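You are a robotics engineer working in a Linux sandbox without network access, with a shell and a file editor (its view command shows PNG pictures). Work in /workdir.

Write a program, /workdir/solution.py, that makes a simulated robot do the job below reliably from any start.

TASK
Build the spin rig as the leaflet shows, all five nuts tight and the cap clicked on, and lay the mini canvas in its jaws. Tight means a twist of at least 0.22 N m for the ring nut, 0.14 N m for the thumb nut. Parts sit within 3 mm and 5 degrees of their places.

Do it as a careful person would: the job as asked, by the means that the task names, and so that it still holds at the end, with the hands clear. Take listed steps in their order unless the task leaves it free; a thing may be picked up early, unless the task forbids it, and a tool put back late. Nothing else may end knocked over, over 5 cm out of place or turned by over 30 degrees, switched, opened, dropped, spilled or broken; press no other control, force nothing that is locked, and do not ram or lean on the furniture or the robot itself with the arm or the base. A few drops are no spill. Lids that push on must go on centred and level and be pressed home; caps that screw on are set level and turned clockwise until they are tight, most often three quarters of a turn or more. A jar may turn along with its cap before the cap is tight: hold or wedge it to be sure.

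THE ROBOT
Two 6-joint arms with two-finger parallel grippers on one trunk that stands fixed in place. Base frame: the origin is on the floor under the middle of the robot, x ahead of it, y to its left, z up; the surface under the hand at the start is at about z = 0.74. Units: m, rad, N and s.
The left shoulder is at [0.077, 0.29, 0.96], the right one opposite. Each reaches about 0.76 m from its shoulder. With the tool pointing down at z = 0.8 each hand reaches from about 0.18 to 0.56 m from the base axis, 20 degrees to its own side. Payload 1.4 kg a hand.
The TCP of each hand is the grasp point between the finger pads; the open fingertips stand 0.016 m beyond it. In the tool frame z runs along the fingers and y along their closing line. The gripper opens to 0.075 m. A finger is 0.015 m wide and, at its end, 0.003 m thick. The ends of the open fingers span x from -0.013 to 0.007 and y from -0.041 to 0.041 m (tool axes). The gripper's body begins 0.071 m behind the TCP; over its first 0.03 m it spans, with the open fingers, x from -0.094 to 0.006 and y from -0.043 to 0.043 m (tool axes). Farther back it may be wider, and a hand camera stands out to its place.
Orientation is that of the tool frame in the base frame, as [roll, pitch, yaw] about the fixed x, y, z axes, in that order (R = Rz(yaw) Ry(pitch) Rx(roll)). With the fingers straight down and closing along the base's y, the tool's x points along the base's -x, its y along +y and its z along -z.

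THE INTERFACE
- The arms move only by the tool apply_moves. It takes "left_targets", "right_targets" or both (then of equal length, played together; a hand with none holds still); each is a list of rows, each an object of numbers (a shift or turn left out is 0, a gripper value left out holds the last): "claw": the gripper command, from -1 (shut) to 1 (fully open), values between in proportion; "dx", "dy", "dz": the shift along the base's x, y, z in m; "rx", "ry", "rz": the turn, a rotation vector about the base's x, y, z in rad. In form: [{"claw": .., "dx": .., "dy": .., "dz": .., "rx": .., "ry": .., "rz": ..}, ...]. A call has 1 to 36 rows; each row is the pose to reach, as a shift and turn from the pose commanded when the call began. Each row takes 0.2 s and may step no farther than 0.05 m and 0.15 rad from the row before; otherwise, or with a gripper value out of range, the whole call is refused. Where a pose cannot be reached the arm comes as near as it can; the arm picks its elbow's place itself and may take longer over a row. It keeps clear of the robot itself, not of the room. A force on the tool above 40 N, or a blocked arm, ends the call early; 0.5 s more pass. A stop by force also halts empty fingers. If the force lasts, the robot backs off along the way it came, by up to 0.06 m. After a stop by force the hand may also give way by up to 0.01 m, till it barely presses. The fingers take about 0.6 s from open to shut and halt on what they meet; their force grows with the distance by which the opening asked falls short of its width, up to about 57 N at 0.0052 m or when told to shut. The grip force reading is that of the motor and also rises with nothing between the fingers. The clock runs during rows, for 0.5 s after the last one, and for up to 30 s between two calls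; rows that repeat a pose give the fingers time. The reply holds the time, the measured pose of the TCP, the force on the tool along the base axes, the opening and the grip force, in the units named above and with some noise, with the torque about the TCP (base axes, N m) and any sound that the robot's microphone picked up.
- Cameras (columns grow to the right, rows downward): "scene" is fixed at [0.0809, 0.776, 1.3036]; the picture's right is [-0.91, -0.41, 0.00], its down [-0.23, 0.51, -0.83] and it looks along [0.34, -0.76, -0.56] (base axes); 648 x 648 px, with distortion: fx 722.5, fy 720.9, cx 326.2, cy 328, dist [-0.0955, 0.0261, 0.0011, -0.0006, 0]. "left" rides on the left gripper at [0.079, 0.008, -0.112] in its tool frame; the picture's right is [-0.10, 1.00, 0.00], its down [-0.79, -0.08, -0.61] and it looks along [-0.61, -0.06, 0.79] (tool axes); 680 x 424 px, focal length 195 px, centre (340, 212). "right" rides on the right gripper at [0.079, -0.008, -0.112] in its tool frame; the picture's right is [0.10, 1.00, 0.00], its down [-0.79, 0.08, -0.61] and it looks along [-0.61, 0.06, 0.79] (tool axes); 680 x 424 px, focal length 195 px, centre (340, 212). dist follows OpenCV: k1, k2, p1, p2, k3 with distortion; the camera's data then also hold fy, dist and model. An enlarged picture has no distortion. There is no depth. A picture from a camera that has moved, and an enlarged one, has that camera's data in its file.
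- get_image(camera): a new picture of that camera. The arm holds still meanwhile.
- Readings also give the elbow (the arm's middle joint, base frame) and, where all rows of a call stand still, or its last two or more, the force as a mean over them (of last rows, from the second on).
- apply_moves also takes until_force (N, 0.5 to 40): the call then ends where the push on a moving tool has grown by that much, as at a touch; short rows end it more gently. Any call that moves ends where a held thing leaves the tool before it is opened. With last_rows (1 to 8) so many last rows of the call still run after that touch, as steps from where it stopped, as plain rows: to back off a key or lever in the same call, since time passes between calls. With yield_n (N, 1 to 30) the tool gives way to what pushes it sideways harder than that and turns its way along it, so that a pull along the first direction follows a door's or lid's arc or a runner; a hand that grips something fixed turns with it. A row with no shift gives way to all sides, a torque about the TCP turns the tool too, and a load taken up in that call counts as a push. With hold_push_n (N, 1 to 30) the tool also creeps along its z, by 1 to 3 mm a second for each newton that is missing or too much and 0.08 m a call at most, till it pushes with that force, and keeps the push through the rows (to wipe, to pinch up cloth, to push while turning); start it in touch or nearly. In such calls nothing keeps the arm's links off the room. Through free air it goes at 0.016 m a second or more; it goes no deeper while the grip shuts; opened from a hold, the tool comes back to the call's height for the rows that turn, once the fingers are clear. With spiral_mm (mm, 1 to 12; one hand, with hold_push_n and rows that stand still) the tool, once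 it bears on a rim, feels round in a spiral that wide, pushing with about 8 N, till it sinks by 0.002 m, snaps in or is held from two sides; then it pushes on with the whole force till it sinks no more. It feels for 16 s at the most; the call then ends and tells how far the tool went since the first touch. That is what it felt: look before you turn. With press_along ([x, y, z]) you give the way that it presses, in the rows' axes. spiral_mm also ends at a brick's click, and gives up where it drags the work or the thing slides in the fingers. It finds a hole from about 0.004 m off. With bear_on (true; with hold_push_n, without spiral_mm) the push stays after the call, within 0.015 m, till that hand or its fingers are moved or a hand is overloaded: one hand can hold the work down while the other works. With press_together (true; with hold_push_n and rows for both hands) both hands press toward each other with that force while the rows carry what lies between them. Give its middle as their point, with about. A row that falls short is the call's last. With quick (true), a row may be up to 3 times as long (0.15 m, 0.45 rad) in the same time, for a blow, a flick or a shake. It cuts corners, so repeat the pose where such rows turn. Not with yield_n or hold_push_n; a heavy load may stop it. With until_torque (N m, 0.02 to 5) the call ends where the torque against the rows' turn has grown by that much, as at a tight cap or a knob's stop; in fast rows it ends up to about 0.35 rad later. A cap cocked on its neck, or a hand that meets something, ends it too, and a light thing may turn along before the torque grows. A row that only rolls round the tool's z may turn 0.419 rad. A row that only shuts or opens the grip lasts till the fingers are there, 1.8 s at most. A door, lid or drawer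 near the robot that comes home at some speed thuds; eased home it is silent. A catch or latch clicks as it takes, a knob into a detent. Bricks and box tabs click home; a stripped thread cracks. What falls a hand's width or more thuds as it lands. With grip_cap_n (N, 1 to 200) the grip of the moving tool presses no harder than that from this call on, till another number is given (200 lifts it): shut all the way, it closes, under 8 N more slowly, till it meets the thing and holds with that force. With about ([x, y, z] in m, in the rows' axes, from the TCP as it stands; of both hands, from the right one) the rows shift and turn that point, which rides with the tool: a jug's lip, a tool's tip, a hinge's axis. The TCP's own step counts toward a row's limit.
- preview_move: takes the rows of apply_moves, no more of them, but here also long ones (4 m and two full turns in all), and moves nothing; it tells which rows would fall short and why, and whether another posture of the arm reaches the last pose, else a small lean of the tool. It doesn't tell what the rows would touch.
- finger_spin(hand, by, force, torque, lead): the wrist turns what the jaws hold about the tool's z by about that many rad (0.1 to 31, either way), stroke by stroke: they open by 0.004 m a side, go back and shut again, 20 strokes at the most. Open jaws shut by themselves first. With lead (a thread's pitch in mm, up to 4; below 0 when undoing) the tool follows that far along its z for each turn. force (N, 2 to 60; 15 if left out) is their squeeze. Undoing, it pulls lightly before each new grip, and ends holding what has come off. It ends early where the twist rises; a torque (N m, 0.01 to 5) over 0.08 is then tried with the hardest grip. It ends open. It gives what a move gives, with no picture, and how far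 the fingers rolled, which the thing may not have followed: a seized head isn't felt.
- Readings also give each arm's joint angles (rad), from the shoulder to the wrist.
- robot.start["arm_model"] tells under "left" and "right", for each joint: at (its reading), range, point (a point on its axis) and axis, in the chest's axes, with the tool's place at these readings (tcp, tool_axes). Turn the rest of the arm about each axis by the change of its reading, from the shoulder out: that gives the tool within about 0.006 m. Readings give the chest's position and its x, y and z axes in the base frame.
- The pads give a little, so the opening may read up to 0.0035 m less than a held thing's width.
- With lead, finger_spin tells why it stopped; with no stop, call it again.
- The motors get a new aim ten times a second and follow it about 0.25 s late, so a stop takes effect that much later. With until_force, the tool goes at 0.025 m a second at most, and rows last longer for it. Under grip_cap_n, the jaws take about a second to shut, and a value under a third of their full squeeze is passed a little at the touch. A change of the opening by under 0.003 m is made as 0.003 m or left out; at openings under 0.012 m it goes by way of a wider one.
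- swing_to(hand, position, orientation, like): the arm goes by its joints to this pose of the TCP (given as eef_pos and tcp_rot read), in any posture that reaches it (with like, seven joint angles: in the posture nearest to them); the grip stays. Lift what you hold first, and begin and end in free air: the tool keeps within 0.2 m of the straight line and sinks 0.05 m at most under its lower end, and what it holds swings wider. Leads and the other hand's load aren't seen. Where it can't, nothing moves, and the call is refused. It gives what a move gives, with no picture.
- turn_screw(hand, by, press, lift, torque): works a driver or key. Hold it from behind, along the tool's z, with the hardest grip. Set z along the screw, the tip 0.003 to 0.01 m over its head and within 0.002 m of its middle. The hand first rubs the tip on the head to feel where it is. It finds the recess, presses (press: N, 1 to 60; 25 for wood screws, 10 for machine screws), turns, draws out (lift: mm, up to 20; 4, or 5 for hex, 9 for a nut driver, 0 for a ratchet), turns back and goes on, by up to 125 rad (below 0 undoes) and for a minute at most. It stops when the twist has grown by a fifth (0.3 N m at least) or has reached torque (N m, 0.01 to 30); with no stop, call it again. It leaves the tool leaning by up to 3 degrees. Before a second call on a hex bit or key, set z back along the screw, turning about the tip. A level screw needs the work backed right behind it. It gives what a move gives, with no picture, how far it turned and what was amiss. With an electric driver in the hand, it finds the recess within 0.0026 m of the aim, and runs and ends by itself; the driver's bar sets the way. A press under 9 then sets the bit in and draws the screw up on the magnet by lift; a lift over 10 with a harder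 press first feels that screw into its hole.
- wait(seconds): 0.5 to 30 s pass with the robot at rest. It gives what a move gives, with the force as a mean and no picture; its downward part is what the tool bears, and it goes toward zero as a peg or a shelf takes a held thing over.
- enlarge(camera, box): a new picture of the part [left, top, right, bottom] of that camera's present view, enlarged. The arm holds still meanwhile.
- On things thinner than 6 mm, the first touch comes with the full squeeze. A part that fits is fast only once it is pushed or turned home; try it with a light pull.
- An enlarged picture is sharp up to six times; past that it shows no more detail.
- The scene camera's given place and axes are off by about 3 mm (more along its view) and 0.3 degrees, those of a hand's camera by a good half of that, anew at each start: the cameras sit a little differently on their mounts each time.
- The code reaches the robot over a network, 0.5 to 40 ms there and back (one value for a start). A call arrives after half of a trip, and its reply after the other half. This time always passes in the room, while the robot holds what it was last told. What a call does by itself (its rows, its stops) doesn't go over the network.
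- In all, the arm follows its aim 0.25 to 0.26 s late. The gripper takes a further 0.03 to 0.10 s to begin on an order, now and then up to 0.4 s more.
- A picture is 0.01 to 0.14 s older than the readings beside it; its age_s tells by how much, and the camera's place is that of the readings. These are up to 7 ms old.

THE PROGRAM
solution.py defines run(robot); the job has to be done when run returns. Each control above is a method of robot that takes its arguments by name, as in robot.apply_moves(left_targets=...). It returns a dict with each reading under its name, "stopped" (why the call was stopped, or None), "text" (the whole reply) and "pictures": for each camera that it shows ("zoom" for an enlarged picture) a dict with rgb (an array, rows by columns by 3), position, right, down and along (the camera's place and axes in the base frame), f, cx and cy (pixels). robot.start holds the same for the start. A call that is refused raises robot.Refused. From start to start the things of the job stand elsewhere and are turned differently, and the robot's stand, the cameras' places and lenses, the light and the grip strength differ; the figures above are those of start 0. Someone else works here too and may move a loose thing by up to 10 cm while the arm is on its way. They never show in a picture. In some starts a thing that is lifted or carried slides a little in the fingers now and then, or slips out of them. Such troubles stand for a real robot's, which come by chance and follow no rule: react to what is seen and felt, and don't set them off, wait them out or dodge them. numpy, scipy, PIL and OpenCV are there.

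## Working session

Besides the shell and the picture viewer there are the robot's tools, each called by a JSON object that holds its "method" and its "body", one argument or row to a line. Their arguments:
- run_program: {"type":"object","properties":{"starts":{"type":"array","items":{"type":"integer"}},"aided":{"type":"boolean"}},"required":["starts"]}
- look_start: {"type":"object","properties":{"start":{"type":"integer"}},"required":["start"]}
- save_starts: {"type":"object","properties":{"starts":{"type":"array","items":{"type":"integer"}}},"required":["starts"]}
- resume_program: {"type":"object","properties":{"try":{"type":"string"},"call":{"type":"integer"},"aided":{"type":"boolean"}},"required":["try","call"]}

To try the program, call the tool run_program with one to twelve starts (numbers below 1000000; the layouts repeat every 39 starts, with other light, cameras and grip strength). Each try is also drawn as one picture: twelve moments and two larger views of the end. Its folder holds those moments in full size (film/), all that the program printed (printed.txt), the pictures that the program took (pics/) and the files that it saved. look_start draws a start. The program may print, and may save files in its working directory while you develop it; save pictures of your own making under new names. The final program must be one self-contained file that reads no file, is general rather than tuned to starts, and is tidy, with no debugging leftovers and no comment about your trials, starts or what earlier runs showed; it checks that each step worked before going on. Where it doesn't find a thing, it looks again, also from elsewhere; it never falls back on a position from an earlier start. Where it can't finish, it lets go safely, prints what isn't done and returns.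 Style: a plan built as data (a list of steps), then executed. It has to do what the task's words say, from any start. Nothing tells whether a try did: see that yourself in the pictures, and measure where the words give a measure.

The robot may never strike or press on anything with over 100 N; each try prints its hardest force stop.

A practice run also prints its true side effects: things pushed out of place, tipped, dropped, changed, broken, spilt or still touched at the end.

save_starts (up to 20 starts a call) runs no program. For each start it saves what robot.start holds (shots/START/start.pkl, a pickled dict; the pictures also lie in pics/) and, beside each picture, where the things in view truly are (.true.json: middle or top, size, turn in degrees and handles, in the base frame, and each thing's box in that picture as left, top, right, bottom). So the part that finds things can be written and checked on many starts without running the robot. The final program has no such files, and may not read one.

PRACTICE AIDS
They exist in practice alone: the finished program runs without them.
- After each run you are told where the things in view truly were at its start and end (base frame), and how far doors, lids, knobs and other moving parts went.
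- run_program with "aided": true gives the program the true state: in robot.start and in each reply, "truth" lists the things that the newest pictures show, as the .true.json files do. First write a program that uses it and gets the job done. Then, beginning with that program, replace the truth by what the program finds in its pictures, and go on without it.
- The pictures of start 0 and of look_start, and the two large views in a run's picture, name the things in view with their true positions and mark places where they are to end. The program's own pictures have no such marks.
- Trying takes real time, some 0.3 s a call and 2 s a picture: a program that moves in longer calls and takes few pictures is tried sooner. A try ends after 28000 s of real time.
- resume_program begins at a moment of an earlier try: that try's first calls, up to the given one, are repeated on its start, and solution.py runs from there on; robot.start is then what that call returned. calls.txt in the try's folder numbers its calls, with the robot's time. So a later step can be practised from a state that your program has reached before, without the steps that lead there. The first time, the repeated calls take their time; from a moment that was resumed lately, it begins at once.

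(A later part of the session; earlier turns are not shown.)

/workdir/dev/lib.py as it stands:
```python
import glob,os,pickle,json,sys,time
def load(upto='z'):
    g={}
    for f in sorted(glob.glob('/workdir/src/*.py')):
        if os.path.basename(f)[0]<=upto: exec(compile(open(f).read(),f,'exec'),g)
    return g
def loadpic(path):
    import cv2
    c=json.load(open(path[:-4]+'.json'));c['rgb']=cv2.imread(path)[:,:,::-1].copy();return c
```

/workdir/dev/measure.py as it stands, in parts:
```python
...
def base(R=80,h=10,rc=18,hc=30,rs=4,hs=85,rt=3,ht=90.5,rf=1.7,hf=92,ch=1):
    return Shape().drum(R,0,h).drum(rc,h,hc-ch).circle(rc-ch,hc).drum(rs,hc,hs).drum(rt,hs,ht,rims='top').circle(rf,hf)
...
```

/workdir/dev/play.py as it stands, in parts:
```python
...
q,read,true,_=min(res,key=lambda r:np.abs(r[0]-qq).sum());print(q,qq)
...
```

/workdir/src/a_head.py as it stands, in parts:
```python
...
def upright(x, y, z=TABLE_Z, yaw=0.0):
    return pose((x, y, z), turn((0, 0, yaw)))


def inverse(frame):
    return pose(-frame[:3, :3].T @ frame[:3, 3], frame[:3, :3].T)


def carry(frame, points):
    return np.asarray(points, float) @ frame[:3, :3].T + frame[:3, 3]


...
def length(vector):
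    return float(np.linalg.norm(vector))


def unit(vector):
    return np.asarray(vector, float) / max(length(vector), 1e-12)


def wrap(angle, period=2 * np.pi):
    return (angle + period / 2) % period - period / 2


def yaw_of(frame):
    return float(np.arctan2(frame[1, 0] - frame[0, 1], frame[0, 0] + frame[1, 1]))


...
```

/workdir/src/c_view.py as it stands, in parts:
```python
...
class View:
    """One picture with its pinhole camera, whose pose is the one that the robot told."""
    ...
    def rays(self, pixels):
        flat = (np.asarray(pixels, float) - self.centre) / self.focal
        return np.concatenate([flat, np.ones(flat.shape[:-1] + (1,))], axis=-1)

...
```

```bash
cd /workdir
cat > dev/lay.py <<'EOF'
import sys; sys.path.insert(0,'/workdir/dev')
from lib import *
globals().update(load('c'))
np.set_printoptions(suppress=True,linewidth=200,precision=5)
def things(s):
    seen={}
    for c in ['scene','left','right']:
        for t in json.load(open(f'/workdir/shots/{s}/pics/000_{c}.true.json'))['things']: seen[(t['name'],tuple(t['centre']))]=t
    return list(seen.values())
if __name__=='__main__':
  L=[]
  for s in range(20):
    st=pickle.load(open(f'shots/{s}/start.pkl','rb'))
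    for h in('left','right'):
        m=st['arm_model'][h];P=np.array(m['point']);A=np.array(m['axis']);q=np.array(m['at'])
        er=np.cross(A[1],[0,0,1]);f=lambda p:np.array([(p-P[0])@er,p[2]])
        u,w=f(P[3])-f(P[1]),f(P[4])-f(P[3]);W=P[6]+A[6]*((P[5]-P[6])@A[6]);R=np.array(m['tool_axes']).T;d=f(W)-f(P[4])
        L.append([f(P[1])[0],length(u),length(w),length(d),np.arctan2(*u)-q[1],np.arctan2(*w)-q[1]-q[3],wrap(np.arctan2(*d)-q[1]-q[3]-q[4]),(W-P[0])@A[1],*(R.T@(m['tcp']-W))])
    o=[]
    for t in things(s):
        d=[np.hypot(t['centre'][0]-.06,t['centre'][1]-y) for y in(.3,-.3)]
        if t['name']=='round rig base': o.insert(0,'base(%.2f,%.2f) %.2f/%.2f'%(*t['centre'][:2],*d))
        elif t['name']=='mini canvas': o.insert(1,'canvas(%.2f,%.2f,%d) %.2f'%(*t['centre'][:2],t['yaw']%90,d[0]))
        elif min(d)>.5 or min(d)<.17: o.append('%s %.2f'%(t['name'].split()[-1],min(d)))
    print(s,*o,sep='; ')
  print(np.mean(L,0),np.std(L,0))
EOF
python dev/lay.py
```

```text
0; base(0.35,0.04) 0.39/0.45; canvas(0.57,0.27,70) 0.51; washer 0.17; washer 0.12; cage 0.14; washer 0.15; jaw 0.51
1; base(0.33,0.18) 0.29/0.55; canvas(0.50,0.56,15) 0.51; sleeve 0.51; bush 0.53; jaw 0.51; jaw 0.55
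2; base(0.44,0.12) 0.42/0.57; canvas(0.58,0.46,37) 0.55; jaw 0.59; jaw 0.61; jaw 0.52; nut 0.60
3; base(0.35,0.13) 0.34/0.52; canvas(0.39,0.50,27) 0.38; sleeve 0.53; jaw 0.54; jaw 0.51
4; base(0.41,-0.05) 0.50/0.43; canvas(0.61,0.29,21) 0.56; sleeve 0.59; bush 0.60; jaw 0.50; nut 0.58
5; base(0.45,-0.12) 0.58/0.43; canvas(0.62,0.22,6) 0.57; washer 0.14; cage 0.16; bush 0.50; washer 0.15
6; base(0.29,0.15) 0.27/0.51; canvas(0.48,0.52,48) 0.47; jaw 0.52; jaw 0.51
7; base(0.34,0.02) 0.40/0.43; canvas(0.60,0.29,50) 0.54; washer 0.15; cage 0.15; hub 0.50; washer 0.15
8; base(0.41,0.11) 0.40/0.54; canvas(0.61,0.45,79) 0.57; hub 0.54; jaw 0.57; nut 0.50
9; base(0.39,-0.09) 0.51/0.40; canvas(0.76,0.14,16) 0.72; jaw 0.51
10; base(0.33,0.12) 0.32/0.50; canvas(0.57,0.44,29) 0.53; hub 0.51; jaw 0.52; jaw 0.53
11; base(0.43,0.13) 0.40/0.57; canvas(0.57,0.43,9) 0.53; bush 0.52; jaw 0.58; jaw 0.55; jaw 0.59; nut 0.70
12; base(0.39,0.05) 0.41/0.48; canvas(0.63,0.30,20) 0.57; sleeve 0.61; bush 0.52; jaw 0.55; jaw 0.57; jaw 0.54
13; base(0.37,0.09) 0.38/0.50; canvas(0.57,0.35,12) 0.51; bush 0.53; hub 0.53; jaw 0.52; jaw 0.58
14; base(0.48,0.04) 0.49/0.54; canvas(0.75,0.32,76) 0.69; sleeve 0.53; jaw 0.57; jaw 0.61
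15; base(0.43,0.12) 0.41/0.56; canvas(0.66,0.42,25) 0.61; sleeve 0.51; jaw 0.53; jaw 0.60; jaw 0.52; nut 0.55
16; base(0.49,-0.13) 0.61/0.47; canvas(0.67,0.20,69) 0.61; jaw 0.60
17; base(0.44,0.04) 0.46/0.51; canvas(0.59,0.37,86) 0.54; bush 0.54; jaw 0.60
18; base(0.42,0.11) 0.41/0.54; canvas(0.59,0.41,6) 0.54; sleeve 0.55; hub 0.58; jaw 0.56; jaw 0.59
19; base(0.37,-0.05) 0.47/0.40; canvas(0.66,0.33,40) 0.60; bush 0.51; hub 0.54; jaw 0.60; jaw 0.58
[ 0.02     0.26401  0.25224  0.074    0.00001 -0.24013  0.00012  0.00001  0.04401 -0.       0.1663 ] [0.00003 0.00003 0.00003 0.00004 0.00015 0.00018 0.00067 0.00003 0.00004 0.00004 0.00004]
```

```bash
cd /workdir; python - <<'EOF'
import sys; sys.path.insert(0,'dev')
from lay import *
def grid(im,sc):
    im=cv2.resize(im[:,:,::-1],None,fx=sc,fy=sc,interpolation=cv2.INTER_CUBIC)
    im=np.clip((im/255.)**.7*255,0,255).astype(np.uint8)
    return im
ims=[grid(View(pickle.load(open(f'shots/{s}/start.pkl','rb'))['pictures']['scene']).rgb,1.5) for s in (1,10,4,3)]
cv2.imwrite('out/a.png',np.vstack([np.hstack(ims[:2]),np.hstack(ims[2:])]))
for s in range(20):
    print(s,[(t['name'][:7],t['tilt'],t['yaw'],t['centre'],t['foot_top_z']) for t in things(s) if t['tilt']])
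EOF
```

```text
0 []
1 []
2 []
3 [('ball ca', 29, 106.0, [0.269, -0.133, 0.754], [0.744, 0.765])]
4 []
5 []
6 [('bearing', 25, 108.0, [0.236, -0.055, 0.753], [0.743, 0.763]), ('ball ca', 27, 101.0, [0.239, -0.109, 0.754], [0.744, 0.764])]
7 []
8 []
9 [('bearing', 23, 82.0, [0.249, -0.238, 0.753], [0.743, 0.762]), ('ball ca', 30, 83.0, [0.239, -0.305, 0.754], [0.743, 0.766])]
10 [('bearing', 21, 92.0, [0.216, -0.079, 0.752], [0.744, 0.76]), ('ball ca', 29, 94.0, [0.247, -0.146, 0.754], [0.744, 0.765])]
11 [('bearing', 29, 100.0, [0.338, -0.23, 0.754], [0.744, 0.764])]
12 [('bearing', 27, 92.0, [0.312, -0.193, 0.754], [0.744, 0.763])]
13 []
14 []
15 [('bearing', 29, 93.0, [0.363, -0.119, 0.754], [0.743, 0.765])]
16 []
17 [('bearing', 27, 87.0, [0.303, -0.185, 0.753], [0.743, 0.764])]
18 [('bearing', 26, 96.0, [0.325, -0.099, 0.753], [0.744, 0.763])]
19 [('bearing', 22, 95.0, [0.31, -0.194, 0.752], [0.744, 0.761])]
```

View /workdir/out/a.png

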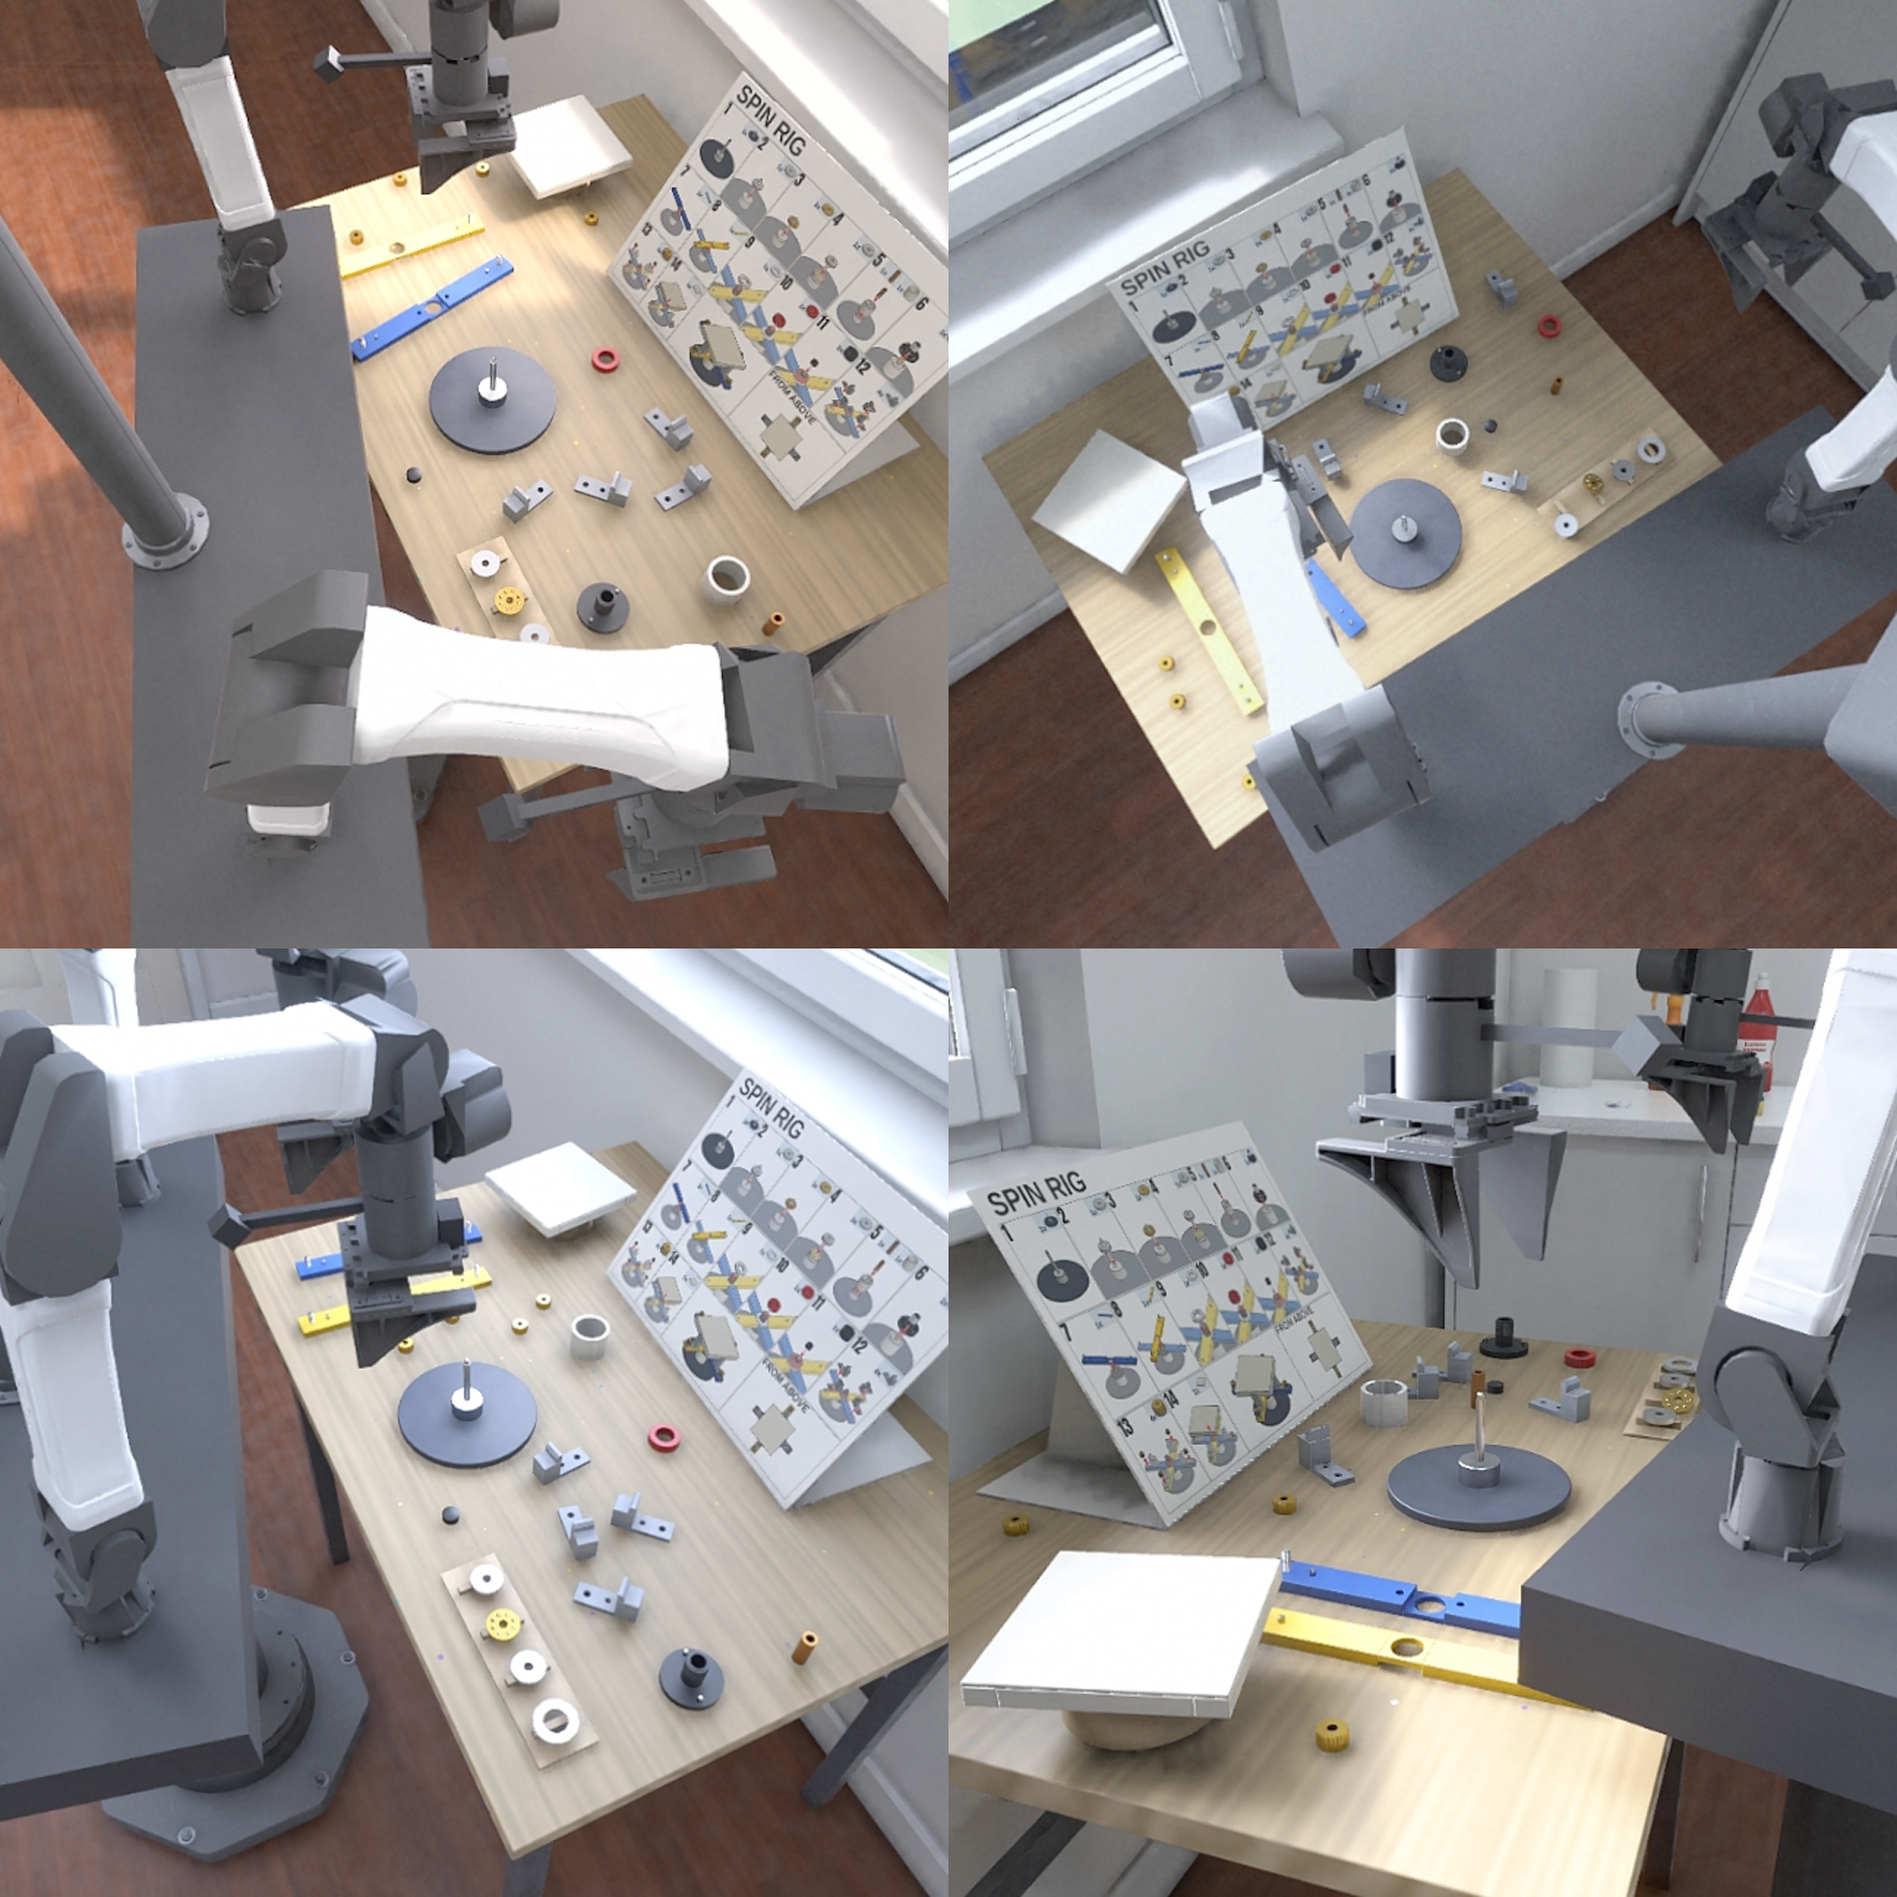

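```bash
cd /workdir; python - <<'EOF'
import sys; sys.path.insert(0,'dev')
from lay import *
from scipy.optimize import least_squares
np.set_printoptions(precision=3)
V={s:View(pickle.load(open(f'shots/{s}/start.pkl','rb'))['pictures']['scene']) for s in (1,10,4,3)}
O={1:(0,0),10:(972,0),4:(0,972),3:(972,972)}
def ray(s,x,y):
    v=V[s];return v.told[:3,3],unit(v.told[:3,:3]@v.rays((np.array([x,y])*1944/1932-O[s])/1.5-.5))
def tri(*obs):
    A=sum(np.eye(3)-np.outer(d,d) for o,d in obs);b=sum((np.eye(3)-np.outer(d,d))@o for o,d in obs);return np.linalg.solve(A,b)
def on(s,x,y,z=.74,ax=2):
    o,d=ray(s,x,y);return o+d*(z-o[ax])/d[ax]
p=tri(ray(1,336,209),ray(10,1269,778),ray(3,1549,1616));print('plat',p,on(3,1548,1718,p[0],0),on(10,1858,413,p[2]),on(4,253,1769,p[2]),on(4,267,1797,p[0],0),on(1,140,233,p[2]))
for s,fl,other,bl,br,tl in((1,(656,96),[(527,805)],(617,277),(812,518),(757,72)),(4,(650,1162),[(239,1270),(523,1890)],(617,1298),(801,1537),(757,1085)),(3,None,[],(1189,1555),(1398,1391),(984,1210))):
    a,b=on(s,*bl),on(s,*br);u=unit(a-b);F=upright(*((a+b)/2)[:2],.74,np.arctan2(-u[0],u[1]));I=inverse(F)
    o,d=ray(s,*tl);o,d=carry(I,o),I[:3,:3]@d;t=o+d*(length(a-b)/2-o[1])/d[1]
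    print(s,'foot',F[:2,3],yaw_of(F)/DEG,length(a-b),'top',t,'table',[carry(I,on(s,*c)) for c in ([fl] if fl else [])+other],'base',[carry(I,t['centre']) for t in things(s) if 'base' in t['name'] or 'canvas'==t['name'][-6:]])
a,b,c=on(10,1001,466),on(10,1484,171),on(10,1237,864);u=unit(a-b);F=upright(*((a+b)/2)[:2],.74,np.arctan2(-u[0],u[1]));print(length(a-b),length(a-c),carry(inverse(F),on(10,1486,322)),yaw_of(F)/DEG)
b=[on(4,*c,.743) for c in((449,1603),(505,1582),(609,1776),(550,1801))];print(b,[length(b[i]-b[i-1]) for i in range(4)],[t['centre'] for t in things(4) if 'wash' in t['name'] or 'cage' in t['name']])
EOF
```

```text
plat [0.166 0.435 0.853] [0.166 0.421 0.777] [ 0.157 -0.431  0.853] [ 0.165 -0.435  0.853] [ 0.166 -0.435  0.8  ] [-0.072  0.44   0.853]
1 foot [0.594 0.165] 18.556851668998824 0.4195747581928642 top [0.152 0.21  0.262] table [array([0.252, 0.491, 0.   ]), array([-0.451, -0.329,  0.   ])] base [array([-0.249,  0.096,  0.046]), array([0.032, 0.404, 0.055])]
4 foot [ 0.681 -0.052] 9.350422876289954 0.41544817663789285 top [0.146 0.208 0.264] table [array([0.197, 0.48 , 0.   ]), array([-0.446,  0.451,  0.   ]), array([-0.404, -0.417,  0.   ])] base [array([-0.267,  0.044,  0.046]), array([-0.01 ,  0.346,  0.055])]
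3 foot [0.562 0.128] 9.650743371920067 0.4077622296136684 top [0.151 0.204 0.261] table [] base [array([-0.205,  0.036,  0.046]), array([-0.109,  0.398,  0.055])]
0.8598864925073822 0.6438732000678329 [-0.222 -0.268  0.   ] 4.00743399941843
[array([ 0.343, -0.258,  0.743]), array([ 0.402, -0.246,  0.743]), array([ 0.444, -0.457,  0.743]), array([ 0.389, -0.467,  0.743])] [0.21354806884979552, 0.060122396980987855, 0.21471088850295927, 0.05566102370516596] [[0.383, -0.279, 0.754], [0.399, -0.378, 0.754], [0.387, -0.331, 0.755], [0.409, -0.432, 0.754]]
```

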